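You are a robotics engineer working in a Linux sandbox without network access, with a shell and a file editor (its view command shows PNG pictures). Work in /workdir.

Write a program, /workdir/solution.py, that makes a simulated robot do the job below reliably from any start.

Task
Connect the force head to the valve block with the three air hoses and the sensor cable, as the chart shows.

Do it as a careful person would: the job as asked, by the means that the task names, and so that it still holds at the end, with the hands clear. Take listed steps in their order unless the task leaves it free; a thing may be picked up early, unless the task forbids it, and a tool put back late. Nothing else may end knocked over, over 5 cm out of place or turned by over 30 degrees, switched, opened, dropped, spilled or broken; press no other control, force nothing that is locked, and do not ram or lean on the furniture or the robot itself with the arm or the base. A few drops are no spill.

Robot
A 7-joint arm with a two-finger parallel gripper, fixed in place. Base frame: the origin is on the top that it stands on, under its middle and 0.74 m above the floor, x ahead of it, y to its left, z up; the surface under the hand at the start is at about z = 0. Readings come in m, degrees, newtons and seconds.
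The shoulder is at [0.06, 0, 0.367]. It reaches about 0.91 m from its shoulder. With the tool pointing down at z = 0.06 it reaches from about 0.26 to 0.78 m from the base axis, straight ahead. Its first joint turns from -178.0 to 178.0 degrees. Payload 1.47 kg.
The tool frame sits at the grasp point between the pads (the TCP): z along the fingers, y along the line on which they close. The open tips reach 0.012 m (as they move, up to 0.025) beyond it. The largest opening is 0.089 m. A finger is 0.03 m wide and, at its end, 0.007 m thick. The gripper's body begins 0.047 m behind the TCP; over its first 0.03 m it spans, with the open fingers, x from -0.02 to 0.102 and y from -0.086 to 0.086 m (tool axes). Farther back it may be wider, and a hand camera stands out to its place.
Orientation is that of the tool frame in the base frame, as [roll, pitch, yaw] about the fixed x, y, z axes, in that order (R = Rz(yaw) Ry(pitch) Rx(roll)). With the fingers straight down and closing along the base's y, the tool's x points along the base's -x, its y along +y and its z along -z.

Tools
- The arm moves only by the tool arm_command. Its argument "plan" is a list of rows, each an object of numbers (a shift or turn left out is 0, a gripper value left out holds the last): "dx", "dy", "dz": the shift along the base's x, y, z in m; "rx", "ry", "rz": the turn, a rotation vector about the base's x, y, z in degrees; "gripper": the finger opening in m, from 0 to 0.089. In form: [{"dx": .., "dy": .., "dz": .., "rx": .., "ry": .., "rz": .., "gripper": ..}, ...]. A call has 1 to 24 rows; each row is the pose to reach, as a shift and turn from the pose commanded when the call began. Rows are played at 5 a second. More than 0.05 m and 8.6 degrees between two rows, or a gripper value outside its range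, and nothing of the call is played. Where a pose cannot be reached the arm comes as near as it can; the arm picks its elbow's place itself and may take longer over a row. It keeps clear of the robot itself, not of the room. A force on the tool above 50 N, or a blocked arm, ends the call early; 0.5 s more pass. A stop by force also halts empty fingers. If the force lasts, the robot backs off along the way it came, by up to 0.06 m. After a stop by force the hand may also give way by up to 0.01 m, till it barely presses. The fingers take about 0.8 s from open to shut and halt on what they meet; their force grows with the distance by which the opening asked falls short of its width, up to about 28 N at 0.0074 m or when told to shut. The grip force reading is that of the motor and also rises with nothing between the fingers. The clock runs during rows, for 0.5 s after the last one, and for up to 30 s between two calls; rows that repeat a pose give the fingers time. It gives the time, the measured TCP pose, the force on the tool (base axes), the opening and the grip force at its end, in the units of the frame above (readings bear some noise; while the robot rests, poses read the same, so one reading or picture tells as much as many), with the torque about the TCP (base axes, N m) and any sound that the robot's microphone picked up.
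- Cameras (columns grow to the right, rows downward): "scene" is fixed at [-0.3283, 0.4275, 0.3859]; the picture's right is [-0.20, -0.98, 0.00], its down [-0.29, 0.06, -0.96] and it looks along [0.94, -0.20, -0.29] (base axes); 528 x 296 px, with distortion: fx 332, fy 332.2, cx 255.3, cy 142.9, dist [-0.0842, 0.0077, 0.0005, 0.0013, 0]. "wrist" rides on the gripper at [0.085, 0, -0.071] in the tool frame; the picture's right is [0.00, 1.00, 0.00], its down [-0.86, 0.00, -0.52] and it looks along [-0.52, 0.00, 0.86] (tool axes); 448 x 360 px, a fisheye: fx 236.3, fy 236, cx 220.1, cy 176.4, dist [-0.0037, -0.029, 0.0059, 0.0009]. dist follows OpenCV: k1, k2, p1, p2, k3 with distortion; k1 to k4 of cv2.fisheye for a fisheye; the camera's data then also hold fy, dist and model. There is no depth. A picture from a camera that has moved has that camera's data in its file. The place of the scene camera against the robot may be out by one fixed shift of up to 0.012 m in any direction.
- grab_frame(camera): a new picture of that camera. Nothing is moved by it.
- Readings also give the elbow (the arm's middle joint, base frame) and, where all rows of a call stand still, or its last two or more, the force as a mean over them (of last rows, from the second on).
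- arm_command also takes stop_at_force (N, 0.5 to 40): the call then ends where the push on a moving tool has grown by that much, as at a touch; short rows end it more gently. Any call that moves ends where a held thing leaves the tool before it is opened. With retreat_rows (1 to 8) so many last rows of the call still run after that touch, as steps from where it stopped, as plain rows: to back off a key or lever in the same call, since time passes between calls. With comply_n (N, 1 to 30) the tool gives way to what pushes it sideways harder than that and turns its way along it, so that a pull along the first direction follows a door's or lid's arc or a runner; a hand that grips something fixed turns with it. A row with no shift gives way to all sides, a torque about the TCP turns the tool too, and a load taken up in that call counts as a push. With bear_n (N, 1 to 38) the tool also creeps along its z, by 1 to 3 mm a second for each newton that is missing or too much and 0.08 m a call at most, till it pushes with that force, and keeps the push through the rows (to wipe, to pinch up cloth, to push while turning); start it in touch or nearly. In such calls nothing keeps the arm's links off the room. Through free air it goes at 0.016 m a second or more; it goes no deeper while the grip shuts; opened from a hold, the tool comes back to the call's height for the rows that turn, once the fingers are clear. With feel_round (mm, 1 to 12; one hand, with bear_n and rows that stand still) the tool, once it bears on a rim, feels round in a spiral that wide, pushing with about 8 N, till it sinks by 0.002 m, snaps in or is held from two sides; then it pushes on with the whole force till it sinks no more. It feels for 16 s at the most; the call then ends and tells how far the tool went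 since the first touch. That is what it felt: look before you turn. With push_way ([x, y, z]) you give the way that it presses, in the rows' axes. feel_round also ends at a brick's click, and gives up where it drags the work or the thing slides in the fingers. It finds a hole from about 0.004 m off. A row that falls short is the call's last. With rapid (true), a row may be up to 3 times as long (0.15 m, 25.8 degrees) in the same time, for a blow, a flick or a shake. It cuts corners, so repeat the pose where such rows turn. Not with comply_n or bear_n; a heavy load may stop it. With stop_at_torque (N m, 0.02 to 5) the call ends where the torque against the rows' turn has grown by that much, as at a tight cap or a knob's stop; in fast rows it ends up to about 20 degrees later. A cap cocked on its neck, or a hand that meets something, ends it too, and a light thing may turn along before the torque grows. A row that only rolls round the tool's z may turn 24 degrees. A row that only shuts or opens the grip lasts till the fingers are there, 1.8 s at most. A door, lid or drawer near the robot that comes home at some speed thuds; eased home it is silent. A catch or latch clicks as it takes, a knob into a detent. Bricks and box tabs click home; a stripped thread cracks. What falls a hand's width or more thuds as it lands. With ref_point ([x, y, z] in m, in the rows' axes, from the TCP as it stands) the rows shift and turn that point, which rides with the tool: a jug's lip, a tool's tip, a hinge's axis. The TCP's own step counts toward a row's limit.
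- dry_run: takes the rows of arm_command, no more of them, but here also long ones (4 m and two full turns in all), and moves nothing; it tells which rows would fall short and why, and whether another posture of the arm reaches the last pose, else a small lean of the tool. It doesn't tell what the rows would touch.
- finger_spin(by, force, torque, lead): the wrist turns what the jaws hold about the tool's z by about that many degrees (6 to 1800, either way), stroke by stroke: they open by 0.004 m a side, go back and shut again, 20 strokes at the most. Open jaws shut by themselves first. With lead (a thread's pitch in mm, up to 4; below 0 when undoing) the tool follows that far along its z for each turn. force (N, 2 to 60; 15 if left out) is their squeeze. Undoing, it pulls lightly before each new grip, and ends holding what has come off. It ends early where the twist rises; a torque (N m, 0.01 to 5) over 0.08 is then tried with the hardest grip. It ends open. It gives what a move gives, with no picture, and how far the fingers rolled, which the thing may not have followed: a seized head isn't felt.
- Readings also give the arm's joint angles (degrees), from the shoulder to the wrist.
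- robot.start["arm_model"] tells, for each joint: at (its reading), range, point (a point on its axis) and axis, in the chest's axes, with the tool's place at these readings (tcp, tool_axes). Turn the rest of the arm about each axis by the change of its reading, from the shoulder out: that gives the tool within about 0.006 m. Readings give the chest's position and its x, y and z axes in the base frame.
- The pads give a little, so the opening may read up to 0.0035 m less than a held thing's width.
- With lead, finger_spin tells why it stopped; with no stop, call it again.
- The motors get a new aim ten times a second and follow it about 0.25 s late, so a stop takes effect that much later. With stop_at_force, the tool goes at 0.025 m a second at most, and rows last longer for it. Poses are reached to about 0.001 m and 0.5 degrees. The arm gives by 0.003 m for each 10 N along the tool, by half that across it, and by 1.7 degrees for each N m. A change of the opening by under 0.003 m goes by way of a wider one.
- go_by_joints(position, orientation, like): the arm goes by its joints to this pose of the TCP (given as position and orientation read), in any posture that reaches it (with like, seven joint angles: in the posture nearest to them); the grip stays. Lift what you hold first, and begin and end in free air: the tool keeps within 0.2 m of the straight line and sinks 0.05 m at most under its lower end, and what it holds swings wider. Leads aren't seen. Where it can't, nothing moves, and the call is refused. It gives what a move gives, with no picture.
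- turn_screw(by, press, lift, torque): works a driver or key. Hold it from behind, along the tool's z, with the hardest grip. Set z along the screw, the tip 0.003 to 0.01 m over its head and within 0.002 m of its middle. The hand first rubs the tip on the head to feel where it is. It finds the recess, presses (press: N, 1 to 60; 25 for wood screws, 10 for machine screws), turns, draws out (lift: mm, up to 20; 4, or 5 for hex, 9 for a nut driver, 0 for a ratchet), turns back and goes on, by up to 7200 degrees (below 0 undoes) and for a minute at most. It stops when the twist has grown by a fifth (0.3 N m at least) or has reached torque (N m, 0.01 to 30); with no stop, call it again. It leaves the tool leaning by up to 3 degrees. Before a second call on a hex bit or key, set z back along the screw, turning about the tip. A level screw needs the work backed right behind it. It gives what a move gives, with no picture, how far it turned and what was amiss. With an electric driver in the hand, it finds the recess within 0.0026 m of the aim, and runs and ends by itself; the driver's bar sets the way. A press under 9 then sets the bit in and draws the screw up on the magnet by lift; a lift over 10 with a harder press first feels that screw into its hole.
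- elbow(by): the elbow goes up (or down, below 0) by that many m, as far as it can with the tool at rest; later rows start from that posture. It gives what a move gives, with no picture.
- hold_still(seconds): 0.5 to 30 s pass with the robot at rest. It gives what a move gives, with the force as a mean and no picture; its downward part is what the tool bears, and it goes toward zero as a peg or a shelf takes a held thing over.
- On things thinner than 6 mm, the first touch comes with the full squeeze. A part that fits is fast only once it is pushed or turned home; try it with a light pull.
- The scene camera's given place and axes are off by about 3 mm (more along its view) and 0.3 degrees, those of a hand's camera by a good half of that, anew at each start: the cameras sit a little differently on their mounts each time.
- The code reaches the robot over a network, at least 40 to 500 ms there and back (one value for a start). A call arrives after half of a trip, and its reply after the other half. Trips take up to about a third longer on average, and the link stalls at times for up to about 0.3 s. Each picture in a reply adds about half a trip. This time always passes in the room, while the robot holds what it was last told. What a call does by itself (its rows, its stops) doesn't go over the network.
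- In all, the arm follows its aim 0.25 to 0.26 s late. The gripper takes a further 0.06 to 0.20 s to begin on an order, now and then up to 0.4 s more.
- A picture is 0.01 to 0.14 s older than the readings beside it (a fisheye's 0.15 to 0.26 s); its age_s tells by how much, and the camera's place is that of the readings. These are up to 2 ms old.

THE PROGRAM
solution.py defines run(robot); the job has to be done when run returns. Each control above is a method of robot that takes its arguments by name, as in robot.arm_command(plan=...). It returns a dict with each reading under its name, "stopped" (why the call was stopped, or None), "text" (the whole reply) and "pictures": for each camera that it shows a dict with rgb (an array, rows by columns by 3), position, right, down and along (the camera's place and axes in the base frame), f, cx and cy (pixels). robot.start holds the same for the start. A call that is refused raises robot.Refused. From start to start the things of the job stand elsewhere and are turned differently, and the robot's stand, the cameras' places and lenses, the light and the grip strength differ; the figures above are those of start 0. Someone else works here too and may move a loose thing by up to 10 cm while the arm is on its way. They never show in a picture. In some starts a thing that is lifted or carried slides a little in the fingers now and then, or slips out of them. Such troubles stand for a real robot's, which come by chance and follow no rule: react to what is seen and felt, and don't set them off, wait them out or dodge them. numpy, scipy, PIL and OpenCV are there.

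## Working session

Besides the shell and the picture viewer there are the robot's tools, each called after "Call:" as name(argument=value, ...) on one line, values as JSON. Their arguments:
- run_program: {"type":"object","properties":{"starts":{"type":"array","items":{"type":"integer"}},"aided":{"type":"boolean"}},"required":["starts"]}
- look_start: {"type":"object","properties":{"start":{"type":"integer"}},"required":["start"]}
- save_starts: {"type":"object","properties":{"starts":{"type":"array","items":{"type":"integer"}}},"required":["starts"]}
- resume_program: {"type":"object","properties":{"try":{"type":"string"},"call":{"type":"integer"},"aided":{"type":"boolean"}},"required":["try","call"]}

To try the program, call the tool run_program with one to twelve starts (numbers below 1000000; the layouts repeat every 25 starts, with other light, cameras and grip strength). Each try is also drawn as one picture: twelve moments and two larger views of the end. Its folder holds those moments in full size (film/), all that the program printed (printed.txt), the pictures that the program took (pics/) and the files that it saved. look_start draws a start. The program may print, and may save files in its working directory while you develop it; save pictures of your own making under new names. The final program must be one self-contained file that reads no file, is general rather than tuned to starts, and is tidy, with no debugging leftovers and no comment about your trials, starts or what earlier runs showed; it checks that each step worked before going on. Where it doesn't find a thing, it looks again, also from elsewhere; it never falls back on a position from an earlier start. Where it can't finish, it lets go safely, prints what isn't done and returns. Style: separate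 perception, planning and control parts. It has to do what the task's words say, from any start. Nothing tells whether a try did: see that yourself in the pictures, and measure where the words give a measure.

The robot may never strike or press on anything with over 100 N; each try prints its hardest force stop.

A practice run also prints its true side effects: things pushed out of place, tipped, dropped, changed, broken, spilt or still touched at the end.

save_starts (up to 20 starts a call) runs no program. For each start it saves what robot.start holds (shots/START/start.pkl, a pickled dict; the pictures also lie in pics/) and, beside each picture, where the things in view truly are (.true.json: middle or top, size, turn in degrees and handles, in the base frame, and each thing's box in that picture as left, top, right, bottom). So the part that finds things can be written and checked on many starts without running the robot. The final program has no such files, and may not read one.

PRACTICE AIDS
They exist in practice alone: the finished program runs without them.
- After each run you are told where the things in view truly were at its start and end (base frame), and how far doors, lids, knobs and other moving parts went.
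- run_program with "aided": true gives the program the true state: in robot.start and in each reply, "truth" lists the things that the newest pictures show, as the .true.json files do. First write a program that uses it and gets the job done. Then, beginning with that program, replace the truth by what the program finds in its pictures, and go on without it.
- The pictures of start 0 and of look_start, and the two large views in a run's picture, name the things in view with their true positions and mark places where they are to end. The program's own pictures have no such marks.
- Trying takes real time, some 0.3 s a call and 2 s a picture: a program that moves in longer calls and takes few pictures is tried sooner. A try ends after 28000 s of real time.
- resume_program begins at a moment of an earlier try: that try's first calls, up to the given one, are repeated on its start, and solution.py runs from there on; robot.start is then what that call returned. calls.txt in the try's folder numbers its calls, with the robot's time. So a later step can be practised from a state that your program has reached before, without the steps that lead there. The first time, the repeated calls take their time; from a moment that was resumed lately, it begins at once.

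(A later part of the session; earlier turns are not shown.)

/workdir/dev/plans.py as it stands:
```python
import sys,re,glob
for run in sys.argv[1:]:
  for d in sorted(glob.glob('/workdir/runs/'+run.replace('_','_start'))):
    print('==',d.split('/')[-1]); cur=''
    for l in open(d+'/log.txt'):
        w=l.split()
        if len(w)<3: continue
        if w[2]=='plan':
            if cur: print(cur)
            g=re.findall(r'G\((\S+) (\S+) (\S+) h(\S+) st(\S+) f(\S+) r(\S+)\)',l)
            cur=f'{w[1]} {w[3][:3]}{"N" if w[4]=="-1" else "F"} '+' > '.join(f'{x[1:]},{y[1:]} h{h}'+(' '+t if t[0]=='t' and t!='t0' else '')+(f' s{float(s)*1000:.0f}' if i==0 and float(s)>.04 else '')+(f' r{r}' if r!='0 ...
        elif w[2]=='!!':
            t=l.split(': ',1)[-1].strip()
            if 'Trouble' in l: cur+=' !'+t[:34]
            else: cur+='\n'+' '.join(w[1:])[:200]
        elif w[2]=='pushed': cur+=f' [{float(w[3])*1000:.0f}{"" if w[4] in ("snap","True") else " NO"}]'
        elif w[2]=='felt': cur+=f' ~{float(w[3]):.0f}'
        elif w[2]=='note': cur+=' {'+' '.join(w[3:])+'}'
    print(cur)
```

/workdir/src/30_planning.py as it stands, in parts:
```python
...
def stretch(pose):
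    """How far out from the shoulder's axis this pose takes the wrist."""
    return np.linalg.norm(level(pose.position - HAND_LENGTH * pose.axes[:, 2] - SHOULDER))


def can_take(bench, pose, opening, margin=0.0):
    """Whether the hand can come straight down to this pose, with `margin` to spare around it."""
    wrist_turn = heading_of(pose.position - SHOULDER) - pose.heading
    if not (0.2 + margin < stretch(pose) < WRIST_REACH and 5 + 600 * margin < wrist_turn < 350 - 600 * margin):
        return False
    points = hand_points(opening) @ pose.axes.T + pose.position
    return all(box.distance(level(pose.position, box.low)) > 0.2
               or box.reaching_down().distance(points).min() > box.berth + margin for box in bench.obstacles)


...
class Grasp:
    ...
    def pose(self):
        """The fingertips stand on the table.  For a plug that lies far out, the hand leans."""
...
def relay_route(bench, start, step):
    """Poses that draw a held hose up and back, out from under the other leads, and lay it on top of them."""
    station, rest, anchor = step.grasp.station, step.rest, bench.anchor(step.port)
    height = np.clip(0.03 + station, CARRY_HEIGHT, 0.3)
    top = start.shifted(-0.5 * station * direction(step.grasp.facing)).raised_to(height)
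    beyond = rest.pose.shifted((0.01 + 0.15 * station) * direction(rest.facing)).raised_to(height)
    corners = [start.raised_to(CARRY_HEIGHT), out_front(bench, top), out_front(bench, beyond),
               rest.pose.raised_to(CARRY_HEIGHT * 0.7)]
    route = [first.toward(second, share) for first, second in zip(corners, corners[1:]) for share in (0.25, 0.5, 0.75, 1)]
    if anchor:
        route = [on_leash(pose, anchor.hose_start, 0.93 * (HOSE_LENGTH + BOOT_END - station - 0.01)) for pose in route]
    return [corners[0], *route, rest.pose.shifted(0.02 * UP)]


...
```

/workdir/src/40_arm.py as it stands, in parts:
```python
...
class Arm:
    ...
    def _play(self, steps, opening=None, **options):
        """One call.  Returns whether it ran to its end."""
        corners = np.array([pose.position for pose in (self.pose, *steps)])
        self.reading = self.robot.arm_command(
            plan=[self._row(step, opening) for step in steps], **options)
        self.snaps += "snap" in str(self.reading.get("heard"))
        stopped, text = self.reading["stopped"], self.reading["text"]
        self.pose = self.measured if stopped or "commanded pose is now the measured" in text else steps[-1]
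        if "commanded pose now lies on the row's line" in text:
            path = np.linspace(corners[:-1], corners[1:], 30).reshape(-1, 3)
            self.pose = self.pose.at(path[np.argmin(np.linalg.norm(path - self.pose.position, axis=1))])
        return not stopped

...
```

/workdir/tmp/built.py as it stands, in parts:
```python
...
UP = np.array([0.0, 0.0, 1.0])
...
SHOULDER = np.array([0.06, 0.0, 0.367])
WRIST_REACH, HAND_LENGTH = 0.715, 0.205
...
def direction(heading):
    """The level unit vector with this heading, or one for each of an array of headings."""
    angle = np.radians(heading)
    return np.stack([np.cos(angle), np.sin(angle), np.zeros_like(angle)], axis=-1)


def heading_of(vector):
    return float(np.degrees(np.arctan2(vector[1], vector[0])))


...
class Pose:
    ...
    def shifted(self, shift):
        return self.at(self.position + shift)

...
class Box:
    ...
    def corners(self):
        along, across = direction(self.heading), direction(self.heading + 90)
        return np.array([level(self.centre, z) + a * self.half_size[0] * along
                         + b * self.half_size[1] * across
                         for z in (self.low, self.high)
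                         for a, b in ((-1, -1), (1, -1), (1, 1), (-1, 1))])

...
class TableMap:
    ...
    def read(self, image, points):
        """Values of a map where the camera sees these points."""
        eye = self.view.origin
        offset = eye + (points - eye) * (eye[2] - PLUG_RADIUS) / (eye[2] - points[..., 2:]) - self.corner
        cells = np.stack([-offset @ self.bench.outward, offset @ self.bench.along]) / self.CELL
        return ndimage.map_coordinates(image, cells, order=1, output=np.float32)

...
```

```bash
cd /workdir && cat src/20_view.py src/23_leads.py; cat dev/log.py dev/mk.sh
```

```text
# ============================================================================
# Perception
# ============================================================================

class View:
    """A picture of the hand's fisheye camera, white-balanced, with its place in space.

    `mount` is the error of the camera's mount: a shift and a rotation vector in the
    camera's own axes.  `fingers` are the hand's parts that stand in the picture.
    """

    def __init__(self, picture, mount, fingers):
        self.fingers = fingers
        self.given_origin = np.array(picture["position"], float)
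        axes = np.column_stack([picture["right"], picture["down"], picture["along"]])
        self.given_axes = Rotation.from_matrix(axes).as_matrix()
        self.focal = np.array([picture["f"], picture["fy"]])
        self.middle = np.array([picture["cx"], picture["cy"]])
        self.distortion = np.array(picture["dist"][:4], float)
        self.rgb = self._balanced(np.asarray(picture["rgb"], np.float32))
        self.remount(mount)

    def remount(self, mount):
        self.origin = self.given_origin + self.given_axes @ mount[:3]
        self.axes = self.given_axes @ Rotation.from_rotvec(mount[3:6]).as_matrix()

    @staticmethod
    def _balanced(rgb):
        """Scale the colours so that the grey table reads about (1, 1, 1)."""
        rows, columns = rgb.shape[:2]
        pixels = rgb[:rows * 3 // 5:3, columns // 5:columns * 4 // 5:3].reshape(-1, 3) + 1
        grey = pixels[pixels.min(1) > 0.7 * pixels.max(1)]
        if len(grey) < 100:
            grey = pixels
        brightness = grey.sum(1)
        return rgb / np.median(grey[brightness >= np.median(brightness)], axis=0)

    def _stretch(self, angle):
        return np.polyval(np.r_[self.distortion[::-1], 1.0], angle ** 2)

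    def project(self, points):
        local = (np.asarray(points) - self.origin) @ self.axes
        radius = np.hypot(local[..., 0], local[..., 1]) + 1e-12
        angle = np.minimum(np.arctan2(radius, local[..., 2]), 1.5)
        scale = angle * self._stretch(angle) / radius
        return local[..., :2] * scale[..., None] * self.focal + self.middle

    def rays(self, pixels):
        flat = (np.asarray(pixels, float) - self.middle) / self.focal
        radius = np.linalg.norm(flat, axis=-1, keepdims=True) + 1e-12
        angle = radius
        for _ in range(8):
            angle = radius / self._stretch(angle)
        return np.concatenate([flat / radius * np.sin(angle), np.cos(angle)], -1) @ self.axes.T

    def at_height(self, pixels, z):
        rays = self.rays(pixels)
        return self.origin + rays * ((z - self.origin[2]) / rays[..., 2:])

    def sample(self, image, points, outside=0.0):
        """Values of an image of this view at a two-dimensional array of points."""
        where = self.project(points).astype(np.float32)
        return cv2.remap(image, where, None, cv2.INTER_LINEAR, borderValue=(outside,) * 3)

    def shows(self, points):
        """Which points lie inside the lens's circle and clear of the hand's body."""
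        pixels = self.project(points)
        rows, columns = self.rgb.shape[:2]
        return ((pixels.min(-1) >= 1) & (pixels[..., 0] <= columns - 2)
                & (pixels[..., 1] <= rows * 0.86)
                & (np.linalg.norm((pixels - self.middle) / self.focal, axis=-1) < 0.98))

    def clear_of(self, solids):
        """The mask of the usable pixels that none of these convex clouds of points covers."""
        rows, columns = self.rgb.shape[:2]
        pixels = plane_grid(np.zeros(2), (1, 0), (0, 1), columns, rows)
        mask = self.shows(self.origin + self.rays(pixels)).astype(np.uint8)
        for solid in solids:
            points = filled(solid, 7)
            points = points[(points - self.origin) @ self.axes[:, 2] > 0]
            if len(points):
                cv2.fillConvexPoly(mask, cv2.convexHull(self.project(points).round().astype(np.int32)), 0)
        return mask > 0


def peak_of(scores):
    """The highest score of a map and its (column, row), to a fraction of a cell.

    A peak on the map's edge is no peak: its place is None.
    """
    row, column = np.unravel_index(np.argmax(scores), scores.shape)
    if not (0 < row < scores.shape[0] - 1 and 0 < column < scores.shape[1] - 1):
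        return scores[row, column], None

    def offset(before, top, after):
        return 0.5 * (before - after) / min(before - 2 * top + after, -1e-9)
    return scores[row, column], np.array([column + offset(*scores[row, column - 1:column + 2]),
                                          row + offset(*scores[row - 1:row + 2, column])])



# ---- Plugs and hoses -------------------------------------------------------

def materials(rgb):
    """How well each pixel fits each lead's colour, brass and steel, from 0 to 1."""
    fits = {colour: 1.15 * colour_strength(rgb, colour) for colour in ("red", "blue", "yellow")}
    fits["black"] = (0.74 - rgb.max(-1) - 2.0 * np.maximum(np.ptp(rgb, axis=-1) - 0.08, 0)) / 0.42
    fits["brass"] = 1.5 * fits["yellow"]
    fits["steel"] = 0.55 * (1 - fits["yellow"])
    return {name: np.clip(fit, 0, 1).astype(np.float32) for name, fit in fits.items()}


class PlugFit:
    """Matches the shape of a plug to the pixels of a view around a first guess."""

    def __init__(self, view, fits, usable, guess, reach):
        self.view = view
        middle = guess.point(BOOT_END / 2)
        self.pixel_size = np.linalg.norm(middle - view.origin) / view.focal[0]
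        rows, columns = np.nonzero(usable)
        pixels = np.column_stack([columns, rows])
        near = np.linalg.norm(pixels - view.project(middle), axis=1) < reach / self.pixel_size
        self.rays = view.rays(pixels[near])
        metal = "steel" if guess.colour == "yellow" else "brass"
        self.parts = [(0.0, NOSE_END, NOSE_RADIUS), (NOSE_END, COLLAR_END, PLUG_RADIUS),
                      (COLLAR_END, BODY_END, PLUG_RADIUS), (BODY_END, BOOT_END, BOOT_RADIUS),
                      (BOOT_END, BOOT_END + 0.008, HOSE_RADIUS)]
        self.fits = np.array([fits[name][rows[near], columns[near]]
                              for name in (metal, metal, guess.colour, "black", guess.colour)])

    def cover(self, plug):
        """How much of each pixel shows each of the plug's parts."""
        back, eye = -plug.axis, self.view.origin - plug.tip
        slope = self.rays @ back
        sine = np.sqrt(np.maximum(1 - slope ** 2, 1e-6))
        miss = np.abs(self.rays @ np.cross(back, eye)) / sine
        station = (eye @ back - slope * (self.rays @ eye)) / sine ** 2
        covers, free = np.zeros(self.fits.shape), 1.0
        for k in np.argsort([abs(start + end - 2 * eye @ back) for start, end, _ in self.parts]):
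            start, end, radius = self.parts[k]
            bulge = np.sqrt(np.maximum(radius ** 2 - miss ** 2, 0)) * np.abs(slope)
            margins = np.array([radius - miss, np.minimum(station - start, end - station) * sine + bulge])
            covers[k] = np.minimum(np.clip(0.5 + margins / (1.5 * self.pixel_size), 0, 1).prod(0), free)
            free = free - covers[k]
        return covers

    def score(self, plug):
        """About 1 where all of a plug's outline matches, and below 0 where none does."""
        return np.sum(self.cover(plug) * (2 * self.fits - 1)) * self.pixel_size ** 2 / PLUG_AREA

    def shares(self, plug):
        """How well the pixels of the plug's metal, body and boot match, each from 0 to 1."""
        cover = self.cover(plug)
        return [np.sum(cover[k] * self.fits[k]) / (np.sum(cover[k]) + 3.0) for k in (slice(2), 2, 3)]

    def best(self, plug_of, steps, spreads=np.inf):
        """The best match among plug_of(values), starting from values of zero."""
        def cost(values):
            return 0.01 * np.sum((values / spreads) ** 2) - self.score(plug_of(values))
        simplex = np.vstack([np.zeros(len(steps)), np.diag(steps)])
        values = optimize.minimize(cost, simplex[0], method="Nelder-Mead", options={
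            "initial_simplex": simplex, "xatol": np.inf, "fatol": 2e-4}).x
        plug = plug_of(values)
        plug.score = self.score(plug)
        return plug


@dataclass
class End:
    """A loose end of a lead: its plug, if seen, and its hose from there on as points.

    The first point lies `station` behind the plug's tip.
    """
    plug: Plug
    hose: np.ndarray
    station: float = BOOT_END

    @property
    def heading(self):
        return self.plug.heading if self.plug else heading_of(self.hose[0] - self.hose[3])

    @property
    def middle(self):
        """Where the plug is, or else where it should be."""
        return self.plug.middle if self.plug else self.hose[0] + (self.station - BODY_MIDDLE) * direction(self.heading)

    @property
    def course(self):
        """Points all along the lead; what is not seen of it is taken to run straight on."""
        unseen = max(HOSE_LENGTH - TableMap.STEP * (len(self.hose) - 1), 0) + BOOT_END
        onward = direction(heading_of(self.hose[-1] - self.hose[-12:][0]))
        return np.vstack([self.middle, self.hose, self.hose[-1] + unseen * onward])


class TableMap:
    """What one view shows of the table in front of the blocks, mapped from above."""

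    CELL, STEP = 0.0015, 0.008

    def __init__(self, view, bench):
        self.view, self.bench = view, bench
        self.usable = view.clear_of([box.corners() for box in bench.obstacles] + view.fingers)
        self.fits = materials(view.rgb / self._light()[..., None])
        self.corner = bench.point(-0.48, TABLE_EDGE + 0.025, PLUG_RADIUS)
        self.grid = plane_grid(self.corner, self.CELL * bench.along, -self.CELL * bench.outward, 660, 285)
        self.seen = view.sample(self.usable.astype(np.float32), self.grid) > 0.99
        self.heights = {colour: bench.hose_height(colour, self.grid) for colour in COLOURS}
        self.maps = {colour: view.sample(self.fits[colour] * self.usable, level(self.grid, height[..., None]))
                     for colour, height in self.heights.items()}
        self.ends = {colour: self._find_ends(colour) for colour in COLOURS}

    def _light(self):
        """The brightness of the bare table at each pixel, shadows included."""
        size = 2 * round(0.018 * self.view.focal[0] / self.view.origin[2]) + 1
        bright = cv2.GaussianBlur(self.view.rgb.min(-1), (0, 0), 1.0)
        closed = cv2.morphologyEx(bright, cv2.MORPH_CLOSE, np.ones((size, size), np.uint8))
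        return np.clip(cv2.blur(closed, (size // 2, size // 2)), 0.45, 1.3)

    def _blurred(self, image, blur):
        return cv2.GaussianBlur(image.astype(np.float32), (0, 0), blur / self.CELL)

    def _peaks(self, image, least, count):
        """The places of a map's highest peaks."""
        for _ in range(count):
            peak = np.unravel_index(np.argmax(image), image.shape)
            if image[peak] < least:
                return
            yield self.grid[peak]
            image = image * (np.linalg.norm(self.grid - self.grid[peak], axis=-1) > 0.022)

    def read(self, image, points):
        """Values of a map where the camera sees these points."""
        eye = self.view.origin
        offset = eye + (points - eye) * (eye[2] - PLUG_RADIUS) / (eye[2] - points[..., 2:]) - self.corner
        cells = np.stack([-offset @ self.bench.outward, offset @ self.bench.along]) / self.CELL
        return ndimage.map_coordinates(image, cells, order=1, output=np.float32)

    def _others(self, colour, above=0.0):
        return np.any([(self.maps[other] > 0.5) & (self.heights[other] > above)
                       for other in COLOURS if other != colour], axis=0)

    def clutter(self, colour, above=0.0, blur=0.0005):
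        """A map of the leads other than this one, as far as they stand `above` the table."""
        taken = self._others(colour, above)
        for end in self.ends[colour]:
            taken &= ~end.plug.covers(self.grid, 0.004)
        for other in set(COLOURS) - {colour} if above < PLUG_RADIUS else ():
            for end in self.ends[other]:
                taken |= end.plug.covers(self.grid, 0.001)
        return self._blurred(taken, blur)

    def lies_on(self, upper, lower, hose):
        """Whether the lead coloured `upper` hides a part of this stretch of the `lower` one's hose."""
        points = np.linspace(hose[:-1], hose[1:], 4, endpoint=False)
        return np.sum((self.read(self.maps[upper], points) > 0.6) & (self.read(self.maps[lower], points) < 0.3)) > 1

    def trace(self, colour, places, headings, length):
        """Follow a hose by a beam search from the best of these starts; its points and score."""
        hose, covered = self.maps[colour], (self._others(colour) | ~self.seen).astype(np.float32)
        turns = np.array([-14.0, -7.0, -3.0, 0.0, 3.0, 7.0, 14.0])
        paths, headings = level(places, HOSE_RADIUS)[:, None], np.asarray(headings, float)
        scores, best = np.zeros(len(paths)), (paths[0], 0.0)
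        for _ in range(round(length / self.STEP)):
            parents = np.repeat(np.arange(len(paths)), len(turns))
            headings = (headings[:, None] + turns).ravel()
            step, aside = self.STEP * direction(headings), 0.011 * direction(headings + 90)
            places = paths[parents, -1] + step
            between = places - step / 2
            gains = ((self.read(hose, places) + self.read(hose, between)) / 2 - 0.2
                     - (self.read(hose, between + aside) + self.read(hose, between - aside)) / 2)
            gains = np.where(self.read(covered, between) > 0.5, np.maximum(gains, -0.08), gains)
            scores = (scores[:, None] - 0.0008 * turns ** 2).ravel() + gains
            order = np.argsort(-scores)
            cells = np.column_stack([places[order, :2] / 0.002, headings[order] / 8]).round()
            keep = order[np.sort(np.unique(cells, axis=0, return_index=True)[1])[:150]]
            paths = np.concatenate([paths[parents[keep]], places[keep, None]], axis=1)
            headings, scores = headings[keep], scores[keep]
            if scores[0] > best[1]:
                best = (paths[0], scores[0])
            elif scores[0] < best[1] - 1.2:
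                break
        return best

    def find_hose(self, colour):
        """The longest stretch of this colour's hose, as points; None if there is none."""
        ridges = self._blurred(self.maps[colour], 0.002) - self._blurred(self.maps[colour], 0.007)
        around, found = np.arange(0, 360, 10), [(None, 3.0)]
        for seed in self._peaks(ridges, 0.1, 8):
            half, _ = self.trace(colour, np.tile(seed, (len(around), 1)), around, HOSE_LENGTH)
            if len(half) > 2:
                found.append(self.trace(colour, half[-1:], [heading_of(half[-3] - half[-1])], HOSE_LENGTH))
        return max(found, key=lambda trace: trace[1])[0]

    def end_from(self, anchor):
        """The loose end of a lead as far as its hose can be followed from its filled port; or None."""
        hose, _ = self.trace(anchor.colour, anchor.hose_start[None], [anchor.inward + 180], HOSE_LENGTH)
        return End(None, hose[::-1], BOOT_END + HOSE_LENGTH - self.STEP * (len(hose) - 1)) if len(hose) > 15 else None

    def hose_near(self, colour, place, heading):
        """The place and heading of the hose that runs near `place`; None if there is none."""
        starts = [(place - 3 * self.STEP * direction(heading) + aside * direction(heading + 90), heading + turn)
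                  for aside in np.arange(-0.02, 0.0201, 0.001) for turn in (-20, 0, 20)]
        points, score = self.trace(colour, *map(np.array, zip(*starts)), 6 * self.STEP)
        if len(points) < 6 or score < 1.0:
            return None
        return points[2:5].mean(0), wrap(heading_of(points[5] - points[1]), heading)

    def _find_ends(self, colour):
        """The ends of this lead whose plugs are seen lying on the table, the best match first."""
        blobs = self._blurred(self.maps[colour], 0.005)
        if colour == "black":
            blobs *= self._blurred(self.maps["yellow"], 0.01) > 0.004
        ends = []
        found = filter(None, (self._end_at(colour, peak) for peak in self._peaks(blobs, 0.45, 8)))
        for end in sorted(found, key=lambda end: -end.plug.score):
            if all(np.linalg.norm(end.plug.middle - other.plug.middle) > 0.013 for other in ends):
                ends.append(end)
        return ends[:2]

    def _end_at(self, colour, middle):
        """The plug whose body lies near `middle`, with its hose; None if it is no plug."""
        def lying(place, heading):
            return Plug(colour, place + BODY_MIDDLE * direction(heading), wrap(heading))
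        around = np.arange(0, 360, 6)
        tail, _ = self.trace(colour, middle + 0.022 * direction(around), around, 0.07)
        if len(tail) < 3:
            return None
        ahead = heading_of(middle - tail[1])
        fit = PlugFit(self.view, self.fits, self.usable, lying(middle, ahead), 0.05)
        guess = max((lying(middle + shift * direction(ahead), ahead + turn)
                     for turn in (-24, -12, 0, 12, 24) for shift in (-0.003, 0, 0.004)), key=fit.score)
        plug = fit.best(lambda v: lying(guess.middle + [v[0], v[1], 0], guess.heading + v[2]),
                        (0.002, 0.002, 8.0), np.array([0.01, 0.01, 15.0]))
        metal, body, _ = fit.shares(plug)
        if plug.score < 0.0 or body < 0.55 or (colour == "black" and metal < 0.25):
            return None
        hose, _ = self.trace(colour, plug.point(BOOT_END)[None], [plug.heading + 180], HOSE_LENGTH)
        return End(plug, hose) if len(hose) > 3 else None


def plug_between_fingers(view, expected, on_table):
    """The plug between the fingers, which may have slid and tipped from where it is expected.

    One view does not tell how far off it is: it is taken to have slid along the table if it
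    lies there, and otherwise across the line of sight.
    """
    fit = PlugFit(view, materials(view.rgb), view.clear_of(view.fingers), expected, 0.05)
    aside = direction(expected.heading + 90)
    way = np.cross(aside, UP if on_table else view.origin - expected.middle)
    way /= np.linalg.norm(way)

    def moved(slide, pitch, sideways=0.0, turn=0.0):
        plug = Plug(expected.colour, np.zeros(3), expected.heading + turn, pitch)
        plug.tip = expected.middle + slide * way + sideways * aside + BODY_MIDDLE * plug.axis
        return plug
    slide, pitch = max(itertools.product(np.linspace(-0.018, 0.018, 25), range(-30, 31, 15)), key=lambda guess:
                       fit.score(moved(*guess)) - 2 * abs(guess[0]) - 0.006 * abs(guess[1] - expected.pitch))
    return fit.best(lambda v: moved(slide + v[0], pitch, v[1], v[2]), (0.001, 0.001, 2.0),
                    np.array([0.01, 0.003, 6.0] if on_table else [0.01, 0.001, 1.5]))


def stand_off(view, port):
    """How far the plug in this port stands proud of it; None if the view does not show it there."""
    def standing(out, aside=0.0):
        return Plug(port.colour, port.point(out - NOSE_END) + aside * direction(port.inward + 90), port.inward)
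    fit = PlugFit(view, materials(view.rgb), view.clear_of(view.fingers), standing(0.004), 0.045)
    fit.fits[0] = 0.5
    plug = fit.best(lambda v: standing(*v), (0.002, 0.001), np.array([0.004, 0.002]))
    offset = plug.tip - standing(0.0).tip
    out, aside = -offset @ direction(port.inward), offset @ direction(port.inward + 90)
    LOG('sits', port.colour, port.side, plug.score, out * 1000, aside * 1000, fit.shares(plug))
    return out if plug.score > 0.3 and out < NOSE_END and abs(aside) < 0.005 else None


import pickle
_STATE = {'robot': None, 'n': 0, 'arm': None}
def _fmt(x):
    if isinstance(x, Grasp): return 'G(%.3f %.3f t%.0f h%.0f st%.3f f%.0f r%.0f)' % (*x.place[:2], x.pose.tilt, x.heading, x.station, x.facing, x.run_in*1000)
    if isinstance(x, Pose): return '%.3f %.3f %.3f h%.0f' % (*x.position, x.heading)
    if isinstance(x, Plug): return 'Plug(%s h%.1f s%.2f)' % (_fmt(x.point(0.026)), x.heading, x.score)
    if isinstance(x, (float, np.floating)): return '%.4f' % x if abs(x) < 0.1 else '%.2f' % x
    if isinstance(x, (np.ndarray, list)): return '[' + ' '.join(map(_fmt, x)) + ']'
    return str(x)
def LOG(*a):
    arm = _STATE['arm']
    open('log.txt', 'a').write('t%.0f v%d ' % (arm.reading['time_s'], _STATE['n']) + ' '.join(map(_fmt, a)) + '\n')
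_print = print
def print(*a):
    LOG('!!', *a); _print(*a)
_init = Arm.__init__
def _init2(self, robot):
    _init(self, robot); _STATE['arm'] = self
Arm.__init__ = _init2
_look = Arm.look
def _look2(self, *route, **k):
    v = _look(self, *route, **k); _STATE['n'] += 1
    job = _STATE.get('job'); b = job.bench if job else None
    pickle.dump(dict(mount=self.mount, width=self.width, tool=vars(self.measured), q=self.reading['joint angles'],
                     blocks=b and [vars(x) for x in b.blocks], filled=b and [vars(p) for p in b.filled]), open('v%03d.pkl' % _STATE['n'], 'wb'))
    return v
Arm.look = _look2
_jinit = Job.__init__
def _jinit2(self, robot):
    _jinit(self, robot); _STATE['job'] = self
Job.__init__ = _jinit2
_play0 = Arm._play
def _play2(self, steps, opening=None, **o):
    r = _play0(self, steps, opening, **o)
    open('replies.txt', 'a').write('--- %s %s %s\n%s\n' % (_fmt(steps[-1]), opening, o, self.reading['text']))
    return r
Arm._play = _play2
cd /workdir && cat src/*.py dev/log.py > solution.py && python -m pyflakes solution.py 2>/dev/null; python -c "import solution"
```

```bash
cd /workdir && cat src/21_sockets.py src/22_chart.py; ls runs | tail -20; ls dev; nproc
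```

```text
# ---- Sockets ---------------------------------------------------------------

def goldness(rgb):
    """How strongly pixels are brass or yellow, whatever their brightness."""
    return (rgb[..., :2].min(-1) - rgb[..., 2]) / (rgb.mean(-1) + 0.15)


def find_blocks(view):
    """The two blocks, roughly, from their rows of four golden rings; None if not seen."""
    cell, size = 0.002, 480
    corner = level(view.origin, SOCKET_HEIGHT) - cell * size / 2 * np.array([1, 1, 0])
    corner += 0.25 * level(view.axes[:, 2])
    grid = plane_grid(corner, (cell, 0, 0), (0, cell, 0), size, size)
    gold = view.sample(goldness(view.rgb), grid) * view.shows(grid)
    spots = cv2.GaussianBlur(gold, (0, 0), 2.5) - cv2.GaussianBlur(gold, (0, 0), 6.0)

    def spots_at(shift):
        move = np.float32([[1, 0, -shift[0] / cell], [0, 1, -shift[1] / cell]])
        return cv2.warpAffine(spots, move, (size, size))

    headings = np.arange(0.0, 180.0, 3.0)
    scores = []
    for heading in headings:
        step = SOCKET_PITCH * direction(heading)
        rings = np.min([spots_at(k * step) for k in (-1.5, -0.5, 0.5, 1.5)], axis=0)
        gaps = np.max([spots_at(k * step) for k in (-1, 0, 1)], axis=0)
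        scores.append(rings - np.maximum(gaps, 0))
    scores = np.array(scores)

    blocks = []
    for _ in range(2):
        turn, row, column = np.unravel_index(np.argmax(scores), scores.shape)
        if scores[turn, row, column] < 0.012:
            return None
        centre, inward = grid[row, column], headings[turn] + 90
        if direction(inward) @ (centre - view.origin) < 0:
            inward += 180
        blocks.append(Block(centre, wrap(inward, -90)))
        apart = np.linalg.norm(grid - centre, axis=-1)
        scores[:, (apart < 1.9 * BLOCK_HALF_LENGTH) | (apart > HOSE_LENGTH)] = 0
        scores[np.abs(wrap(2 * (headings - headings[turn]))) > 60] = 0
    return sorted(blocks, key=lambda block: np.linalg.norm(block.centre[:2]))


def face_patch(view, image, block, centre, half_width, half_height, cell):
    """A square-on picture of the block's face around `centre`; None if it is out of view."""
    columns, rows = round(half_width / cell), round(half_height / cell)
    corner = centre + cell * (rows * UP - columns * block.right)
    grid = plane_grid(corner, cell * block.right, -cell * UP, 2 * columns + 1, 2 * rows + 1)
    return view.sample(image, grid) if view.shows(grid).all() else None


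def measure_rings(view, block, slack):
    """Pixels of the block's ring centres, by socket index, sought within `slack`."""
    cell, half = 0.0004, 0.0124
    steps = np.arange(-round(half / cell), round(half / cell) + 1) * cell
    radius = np.hypot(*np.meshgrid(steps, steps))
    ring = ((radius > RING_RADII[0]) & (radius < RING_RADII[1])).astype(np.float32)
    ring = cv2.GaussianBlur(ring, (0, 0), 2.0)
    gold = goldness(view.rgb)
    found = {}
    for index in range(4):
        socket = block.socket(index)
        sight = view.origin - socket
        if np.linalg.norm(sight) > 0.4 or sight @ block.outward < 0.4 * np.linalg.norm(sight):
            continue
        patch = face_patch(view, gold, block, socket, half + slack, half + slack, cell)
        if patch is None:
            continue
        scores = cv2.matchTemplate(patch, ring, cv2.TM_CCOEFF_NORMED)
        score, place = peak_of(scores)
        if score > 0.7 and place is not None:
            across, down = (place - (len(scores) - 1) / 2) * cell
            found[index] = view.project(socket + across * block.right - down * UP)
    return found


def calibrate(views, blocks):
    """Fit the blocks' places and the camera's mount to the rings seen in all views.

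    Returns the blocks, the mount, and for each block how many rings agree with the fit.
    """
    def blocks_of(values):
        return [Block(part[:3], np.degrees(part[3])) for part in values[6:].reshape(-1, 4)]

    def misfits(values, sightings):
        fitted = blocks_of(values)
        for view in views:
            view.remount(values[:6])
        errors = [view.project(fitted[b].socket(index)) - pixel
                  for view, b, index, pixel in sightings]
        heights = [block.centre[2] - SOCKET_HEIGHT for block in fitted]
        return np.r_[np.ravel(errors) / 0.3, values[:3] / 0.002, values[3:6] / 0.003,
                     np.array(heights) / 0.003]

    values = np.concatenate([np.zeros(6)] + [np.r_[block.centre, np.radians(block.inward)]
                                             for block in blocks])
    for slack in (0.014, 0.006, 0.003):
        misfits(values, [])
        sightings = [(view, b, index, pixel)
                     for view in views for b, block in enumerate(blocks_of(values))
                     for index, pixel in measure_rings(view, block, slack).items()]
        values = optimize.least_squares(misfits, values, args=(sightings,), loss="soft_l1",
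                                        x_scale=0.001).x
    errors = misfits(values, sightings)[:2 * len(sightings)].reshape(-1, 2)
    agreeing = [s[1] for s, error in zip(sightings, errors) if np.linalg.norm(error) < 4]
    return blocks_of(values), values[:6], [agreeing.count(b) for b in range(len(blocks))]


# ---- Chart and labels ------------------------------------------------------

def colour_strength(rgb, colour):
    """About 1 on a lead or bar of this colour and about 0 on grey things."""
    red, green, blue = np.moveaxis(rgb, -1, 0)
    if colour == "black":
        return 1.4 * (1.0 - rgb.max(-1) - 2.0 * np.maximum(np.ptp(rgb, axis=-1) - 0.06, 0))
    excess = {"red": 1.1 * (red - np.maximum(green, blue) - 1.5 * np.abs(green - blue)),
              "blue": 1.2 * (blue - red),
              "yellow": 1.3 * (np.minimum(red, green) - blue)}[colour]
    return excess / (0.75 * rgb.max(-1) + 0.12)


def find_bars(image, colour):
    """Both ends, left one first, of each straight bar of this colour."""
    mask = (colour_strength(image, colour) > 0.5).astype(np.uint8)
    mask = cv2.morphologyEx(mask, cv2.MORPH_OPEN, cv2.getStructuringElement(cv2.MORPH_ELLIPSE, (5, 5)))
    count, labels, stats, _ = cv2.connectedComponentsWithStats(mask)
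    bars = []
    for label in np.flatnonzero(stats[:, cv2.CC_STAT_AREA] > 300)[1:]:
        points = np.argwhere(labels == label)[:, ::-1].astype(float)
        middle = points.mean(0)
        _, spread, axes = np.linalg.svd(points - middle, full_matrices=False)
        along = axes[0] * np.sign(axes[0][0])
        reach = (points - middle) @ along
        if spread[0] > 9 * spread[1]:
            bars.append(np.array([middle + reach.min() * along, middle + reach.max() * along]))
    return sorted(bars, key=lambda bar: -np.linalg.norm(bar[1] - bar[0]))[:4]


def word_shape(ink):
    """A word's picture stretched to a standard size, and its length to height; or None."""
    ink = cv2.GaussianBlur(ink, (0, 0), 1.0)
    ink = ink - np.median(ink[[0, -1]], axis=0).mean()
    if ink.max() < 0.06:
        return None
    rows, columns = np.nonzero(ink > 0.45 * np.percentile(ink[ink > 0.3 * ink.max()], 80))
    word = ink[rows.min():rows.max() + 1, columns.min():columns.max() + 1]
    ratio = word.shape[1] / word.shape[0]
    width = 96 if ratio > 2 else 16
    shape = cv2.resize(word, (width, 16), interpolation=cv2.INTER_AREA)
    shape = cv2.GaussianBlur(cv2.resize(shape, (96, 16)), (0, 0), 1.0 * 96 / width, sigmaY=1.0)
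    shape -= shape.mean()
    return shape / (np.linalg.norm(shape) + 1e-9), ratio


def read_chart(view):
    """For each colour, the words in the boxes left and right of its bar; None if unread."""
    size, focal = 900, 480
    right, down, along = view.axes.T
    corner = view.origin + along + (right + down) * size / 2 / focal
    image = view.sample(view.rgb, plane_grid(corner, -right / focal, -down / focal, size, size), 1.0)

    bar_length, row_pitch, margin = 400, 112, 300
    layout = np.float32([[(margin + x, row_pitch * (row + 1)) for x in (0, bar_length)]
                         for row in range(4)]).reshape(-1, 2)
    best = (4.0, None, None)
    for bars in itertools.product(*(find_bars(image, colour) for colour in COLOURS)):
        order = np.argsort([bar[:, 1].mean() for bar in bars])
        ends = np.float32([bars[k] for k in order]).reshape(-1, 2)
        warp, _ = cv2.findHomography(ends, layout)
        if warp is not None:
            error = np.abs(cv2.perspectiveTransform(ends[None], warp)[0] - layout).mean()
            best = min(best, (error, order, warp), key=lambda choice: choice[0])
    _, order, warp = best
    if warp is None:
        return None
    sheet = cv2.warpPerspective(image, warp, (bar_length + 2 * margin, 5 * row_pitch))
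    ink = -sheet.mean(-1)
    chart = {}
    for row, k in enumerate(order):
        line = ink[row_pitch * (row + 1) - 44:row_pitch * (row + 1) + 22]
        chart[COLOURS[k]] = (word_shape(line[:, margin - 236:margin - 12]),
                             word_shape(line[:, margin + bar_length + 12:margin + bar_length + 236]))
    return chart if all(all(words) for words in chart.values()) else None


def read_labels(view, block):
    """The words above the block's sockets; None if one of them cannot be made out."""
    words = []
    for index in range(4):
        patch = face_patch(view, view.rgb.mean(-1), block, block.socket(index) + 0.022 * UP,
                           SOCKET_PITCH / 2, 0.0085, 0.0002)
        if patch is None:
            return None
        face = np.median(patch[[0, -1]])
        light_on_dark = patch.mean() > face
        words.append(word_shape((patch - face) / face * (1 if light_on_dark else -1)))
    return words if all(words) else None


def likeness(word, other):
    return float(np.sum(word[0] * other[0])) - 0.5 * abs(np.log(word[1] / other[1]))


def match_wiring(chart, labels):
    """For each colour, its socket index on each block; None unless the match is clear."""
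    wiring = {colour: [] for colour in COLOURS}
    columns = []
    for words in labels:
        choices = sorted(((sum(likeness(chart[colour][column], words[index])
                               for colour, index in zip(COLOURS, order)), column, order)
                          for column in (0, 1) for order in itertools.permutations(range(4))),
                         reverse=True)
        score, column, order = choices[0]
        if score < 1.2 or score - choices[1][0] < 0.15:
            return None
        columns.append(column)
        for colour, index in zip(COLOURS, order):
            wiring[colour].append(index)
    return wiring if sorted(columns) == [0, 1] else None

012_start109
012_start110
012_start111
012_start115
012_start118
012_start123
013_start100
014_start100
015_start100
016_start100
017_start200
017_start208
017_start209
017_start210
017_start211
017_start215
017_start218
017_start223
018_start208
019_start215
ba_test.py
base.py
cam.py
data.py
drift.py
exp_main.py
ins.py
log.py
mk.sh
mont.py
plans.py
reach.py
res.py
show.py
stops.py
survey_main.py
t_chart.py
t_ev.py
t_h.py
t_held.py
t_one.py
t_ov.py
t_plan.py
t_plug.py
t_step.py
x_hang.py
x_push.py
2
```

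```bash
cd /workdir && grep -n -B3 -A12 "out of reach" runs/019_start215/replies.txt | cut -c1-400 | head -80; grep -l "out of reach" runs/*/replies.txt; python dev/plans.py '019_*'
```

```text
103-finger_force: 27.2
104-joint angles: [28.3, 69.6, -11.5, 22.4, 10.6, 88.4, 22.4]
105-elbow: [0.3226, 0.1305, 0.4222]
106:out of reach, approached as far as the arm can: row 17 (row 17: the arm is stretched; short by 0.017 m and 0.0 degrees)
107-joints allow a turn about the tool's z of: [150.0, -200.0]
108-chest position: [-0.0, -0.0, 0.367]
109-chest axes: [[1.0, 0.0, 0.0], [0.0, 1.0, 0.0], [0.0, 0.0, 1.0]]
110---- 0.588 0.222 0.096 h-207 None {'stop_at_force': 10}
111-time_s: 366.1
112-position: [0.5749, 0.2246, 0.0364]
113-orientation: [180.0, 0.1, -21.7]
114-wrist_force: [0.2, 0.4, 0.7]
115-torque: [0.04, 0.05, 0.04]
116-width: 0.0051
117-finger_force: 27.6
118-joint angles: [31.6, 45.3, -8.3, 104.1, 11.5, 31.4, 37.5]
runs/011_start0/replies.txt
runs/011_start15/replies.txt
runs/011_start9/replies.txt
runs/019_start215/replies.txt
== 019_start215
v1 bluN .588,.281 h-177 s357 > .594,.221 h-207 !the hose caught or slipped.
v3 bluN .493,.204 h-56 r20 ~5 [5 NO] ~5 [6 NO] ~6 [6 NO] ~6 [7 NO] ~8 [10 NO]
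v10 bluN .318,.182 h-92 s77 > .255,.251 h-137
v12 bluN .225,.228 h-130 ~11 [16]
v16 redF .659,.379 h21 s101 > .691,.225 h-24
v19 redF .752,.197 h-26 t7 ~14 [15 NO] {reseat 0.0063 snap}
v25 yelF .625,.308 h-30 ~10 [15]
v29 blaF .486,.262 h5 s197 > .548,.219 h5 !the fingers came down on something
v33 blaF .461,.266 h-7 s221 > .492,.264 h-18 !the fingers came down on something
v36 blaF .643,.238 h-11 r-8 !the fingers came down on something
v38 bluF .699,.250 h2 ~11 [15]
v42 blaF .648,.225 h3 r60 ~10 [14]
v47 !! Done: all four leads are connected as the chart shows.
```

```bash
cd /workdir && sed -n 80,135p runs/019_start215/replies.txt | cut -c1-300; cat dev/drift.py; grep -h -A1 "out of reach" runs/011_*/replies.txt | cut -c1-300 | head -20; grep -h "commanded pose" runs/01[1-9]*/replies.txt | sed 's/[0-9.-]\+/N/g' | sort | uniq -c | sort -rn | cut -c1-330 | head -20
```

```text
chest position: [-0.0, -0.0, 0.367]
chest axes: [[1.0, 0.0, 0.0], [0.0, 1.0, 0.0], [0.0, 0.0, 1.0]]
--- 0.583 0.283 0.026 h-178 0.0 {}
time_s: 338.0
position: [0.5834, 0.2829, 0.0261]
orientation: [-179.9, 0.0, 1.7]
wrist_force: [0.4, -1.1, 2.0]
mean force: [0.02, -0.35, 1.01]
torque: [-0.03, -0.04, 0.0]
width: 0.0051
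finger_force: 28.0
joint angles: [38.6, 51.8, -11.5, 94.1, 15.6, 35.6, 16.9]
elbow: [0.2739, 0.1543, 0.5081]
joints allow a turn about the tool's z of: [180.0, -230.0]
chest position: [-0.0, -0.0, 0.367]
chest axes: [[1.0, 0.0, 0.0], [0.0, 1.0, 0.0], [0.0, 0.0, 1.0]]
--- 0.714 0.310 0.300 h-183 None {'stop_at_force': 10}
time_s: 349.3
position: [0.7009, 0.313, 0.2408]
orientation: [179.8, -0.1, 1.6]
wrist_force: [0.8, -0.2, -0.3]
torque: [0.0, 0.0, 0.01]
width: 0.0051
finger_force: 27.2
joint angles: [28.3, 69.6, -11.5, 22.4, 10.6, 88.4, 22.4]
elbow: [0.3226, 0.1305, 0.4222]
out of reach, approached as far as the arm can: row 17 (row 17: the arm is stretched; short by 0.017 m and 0.0 degrees)
joints allow a turn about the tool's z of: [150.0, -200.0]
chest position: [-0.0, -0.0, 0.367]
chest axes: [[1.0, 0.0, 0.0], [0.0, 1.0, 0.0], [0.0, 0.0, 1.0]]
--- 0.588 0.222 0.096 h-207 None {'stop_at_force': 10}
time_s: 366.1
position: [0.5749, 0.2246, 0.0364]
orientation: [180.0, 0.1, -21.7]
wrist_force: [0.2, 0.4, 0.7]
torque: [0.04, 0.05, 0.04]
width: 0.0051
finger_force: 27.6
joint angles: [31.6, 45.3, -8.3, 104.1, 11.5, 31.4, 37.5]
elbow: [0.2702, 0.124, 0.5355]
joints allow a turn about the tool's z of: [160.0, -250.0]
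chest position: [-0.0, -0.0, 0.367]
chest axes: [[1.0, 0.0, 0.0], [0.0, 1.0, 0.0], [0.0, 0.0, 1.0]]
--- 0.594 0.221 0.045 h-207 None {'stop_at_force': 10}
time_s: 367.3
position: [0.5768, 0.2246, 0.0306]
orientation: [-179.9, 0.1, -21.7]
wrist_force: [-0.8, -0.3, 2.2]
torque: [0.01, 0.0, -0.01]
width: 0.0051
finger_force: 27.6
joint angles: [31.4, 46.3, -8.1, 103.4, 11.6, 31.1, 37.5]
elbow: [0.2768, 0.1205, 0.5306]
joints allow a turn about the tool's z of: [160.0, -250.0]
chest position: [-0.0, -0.0, 0.367]
chest axes: [[1.0, 0.0, 0.0], [0.0, 1.0, 0.0], [0.0, 0.0, 1.0]]
import sys,re,glob,numpy as np
from scipy.spatial.transform import Rotation
def calls(d):
    for b in open(d+'/replies.txt').read().split('--- ')[1:]:
        L=b.split('\n'); g=lambda k:next((l.split(': ',1)[1] for l in L if l.startswith(k)),'')
        w=L[0].split(); goal=np.array(list(map(float,w[:3]))); h=float(w[3][1:])
        p=np.array(eval(g('position'))); o=eval(g('orientation'))
        A=Rotation.from_euler('xyz',o,degrees=True).as_matrix()
        hh,r,pi=Rotation.from_matrix(A@np.diag([-1.,1,-1])).as_euler('ZXY',degrees=True)
        extra=[l for l in L[1:] if l and not re.match(r'(time_s|position|orientation|wrist_force|mean force|torque|width|finger_force|joint|elbow|chest|stops so)',l)]
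        yield dict(head=L[0],t=float(g('time_s')),goal=goal,p=p,dh=(hh-h+180)%360-180,roll=r,tilt=-pi,f=eval(g('wrist_force')),w=g('width'),extra=extra,q=g('joint angles'))
if __name__=='__main__':
    d=glob.glob('/workdir/runs/'+sys.argv[1].replace('_','_start'))[0]
    a,b=(float(sys.argv[2]),float(sys.argv[3])) if len(sys.argv)>2 else (0,1e9)
    for c in calls(d):
        if a<=c['t']<=b:
            print('%5.0f %-52s d(%5.1f %5.1f %5.1f) dh%5.1f r%5.1f t%5.1f f%s w%s %s'%(c['t'],c['head'].replace("'stop_at_force': ",'F'),*(c['p']-c['goal'])*1000,c['dh'],c['roll'],c['tilt'],c['f'],c['w'],' '.join(c['extra']).replace('the force on the tool changed by as much as was asked; the commanded pose now lies on the row\'s line, as far along as the tool got','FORCE/line')[:200]))
out of reach, approached as far as the arm can: row 3 (row 3: the arm would meet the robot's body; short by 0.0 m and 0.0 degrees)
joints allow a turn about the tool's z of: [0.0, -160.0]
--
out of reach, approached as far as the arm can: row 1 (row 1: the arm would meet the robot's body; short by 0.018 m and 0.0 degrees)
joints allow a turn about the tool's z of: [0.0, -160.0]
--
out of reach, approached as far as the arm can: row 3 (row 3: the arm would meet the robot's body; short by 0.017 m and 0.0 degrees)
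joints allow a turn about the tool's z of: [0.0, -160.0]
--
out of reach, approached as far as the arm can: row 3 (row 3: the arm would meet the robot's body; short by 0.005 m and 0.0 degrees)
joints allow a turn about the tool's z of: [20.0, -220.0]
--
out of reach, approached as far as the arm can: row 3 (row 3: the arm would meet the robot's body; short by 0.013 m and 0.0 degrees)
joints allow a turn about the tool's z of: [10.0, -220.0]
    698 stopped in row N: the force on the tool changed by as much as was asked; the commanded pose now lies on the row's line, as far along as the tool got
     86 stopped in row N: it sank and bears again, or is held from two sides; the commanded pose is now the measured one
     13 stopped in row N: the force on the tool passed its limit at N N (the readings are from after the stop); the commanded pose is now the measured one
      5 stopped in row N: the held thing left the tool; the commanded pose is now the measured one
      1 stopped in row N: the arm was blocked (arm near the robot's body); the commanded pose is now the measured one
```

```bash
cd /workdir && python - <<'EOF'
import re
p='src/40_arm.py'; s=open(p).read()
old=s[s.index('        stopped, text = self.reading["stopped"], self.reading["text"]'):s.index('        if "commanded pose now lies on the row')]
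new='''        text = self.reading["text"]
        stopped = self.reading["stopped"] or ("stop_at_force" in options and "out of reach" in text)
        self.pose = self.measured if stopped or "commanded pose is now the measured" in text else steps[-1]
'''
s=s.replace(old,new); open(p,'w').write(s)
p='src/30_planning.py'; s=open(p).read()
s=s.replace('''    return [corners[0], *route, rest.pose.shifted(0.02 * UP)]
''','''    return [corners[0], *map(within_reach, route), rest.pose.shifted(0.02 * UP)]
''')
s=s.replace('''def can_take(bench''','''def within_reach(pose):
    """The pose, drawn in and turned as far as the arm's length and the wrist's range require."""
    bearing = heading_of(pose.position - SHOULDER)
    excess = max(stretch(pose) - WRIST_REACH + np.interp(pose.position[2], (0.1, 0.3), (0.0, 0.035)), 0)
    return replace(pose.shifted(-excess * direction(bearing)),
                   heading=float(np.clip(pose.heading, bearing - 350, bearing - 5)))


def can_take(bench''',1)
open(p,'w').write(s)
EOF
sh dev/mk.sh
```

```text
(no output)
```

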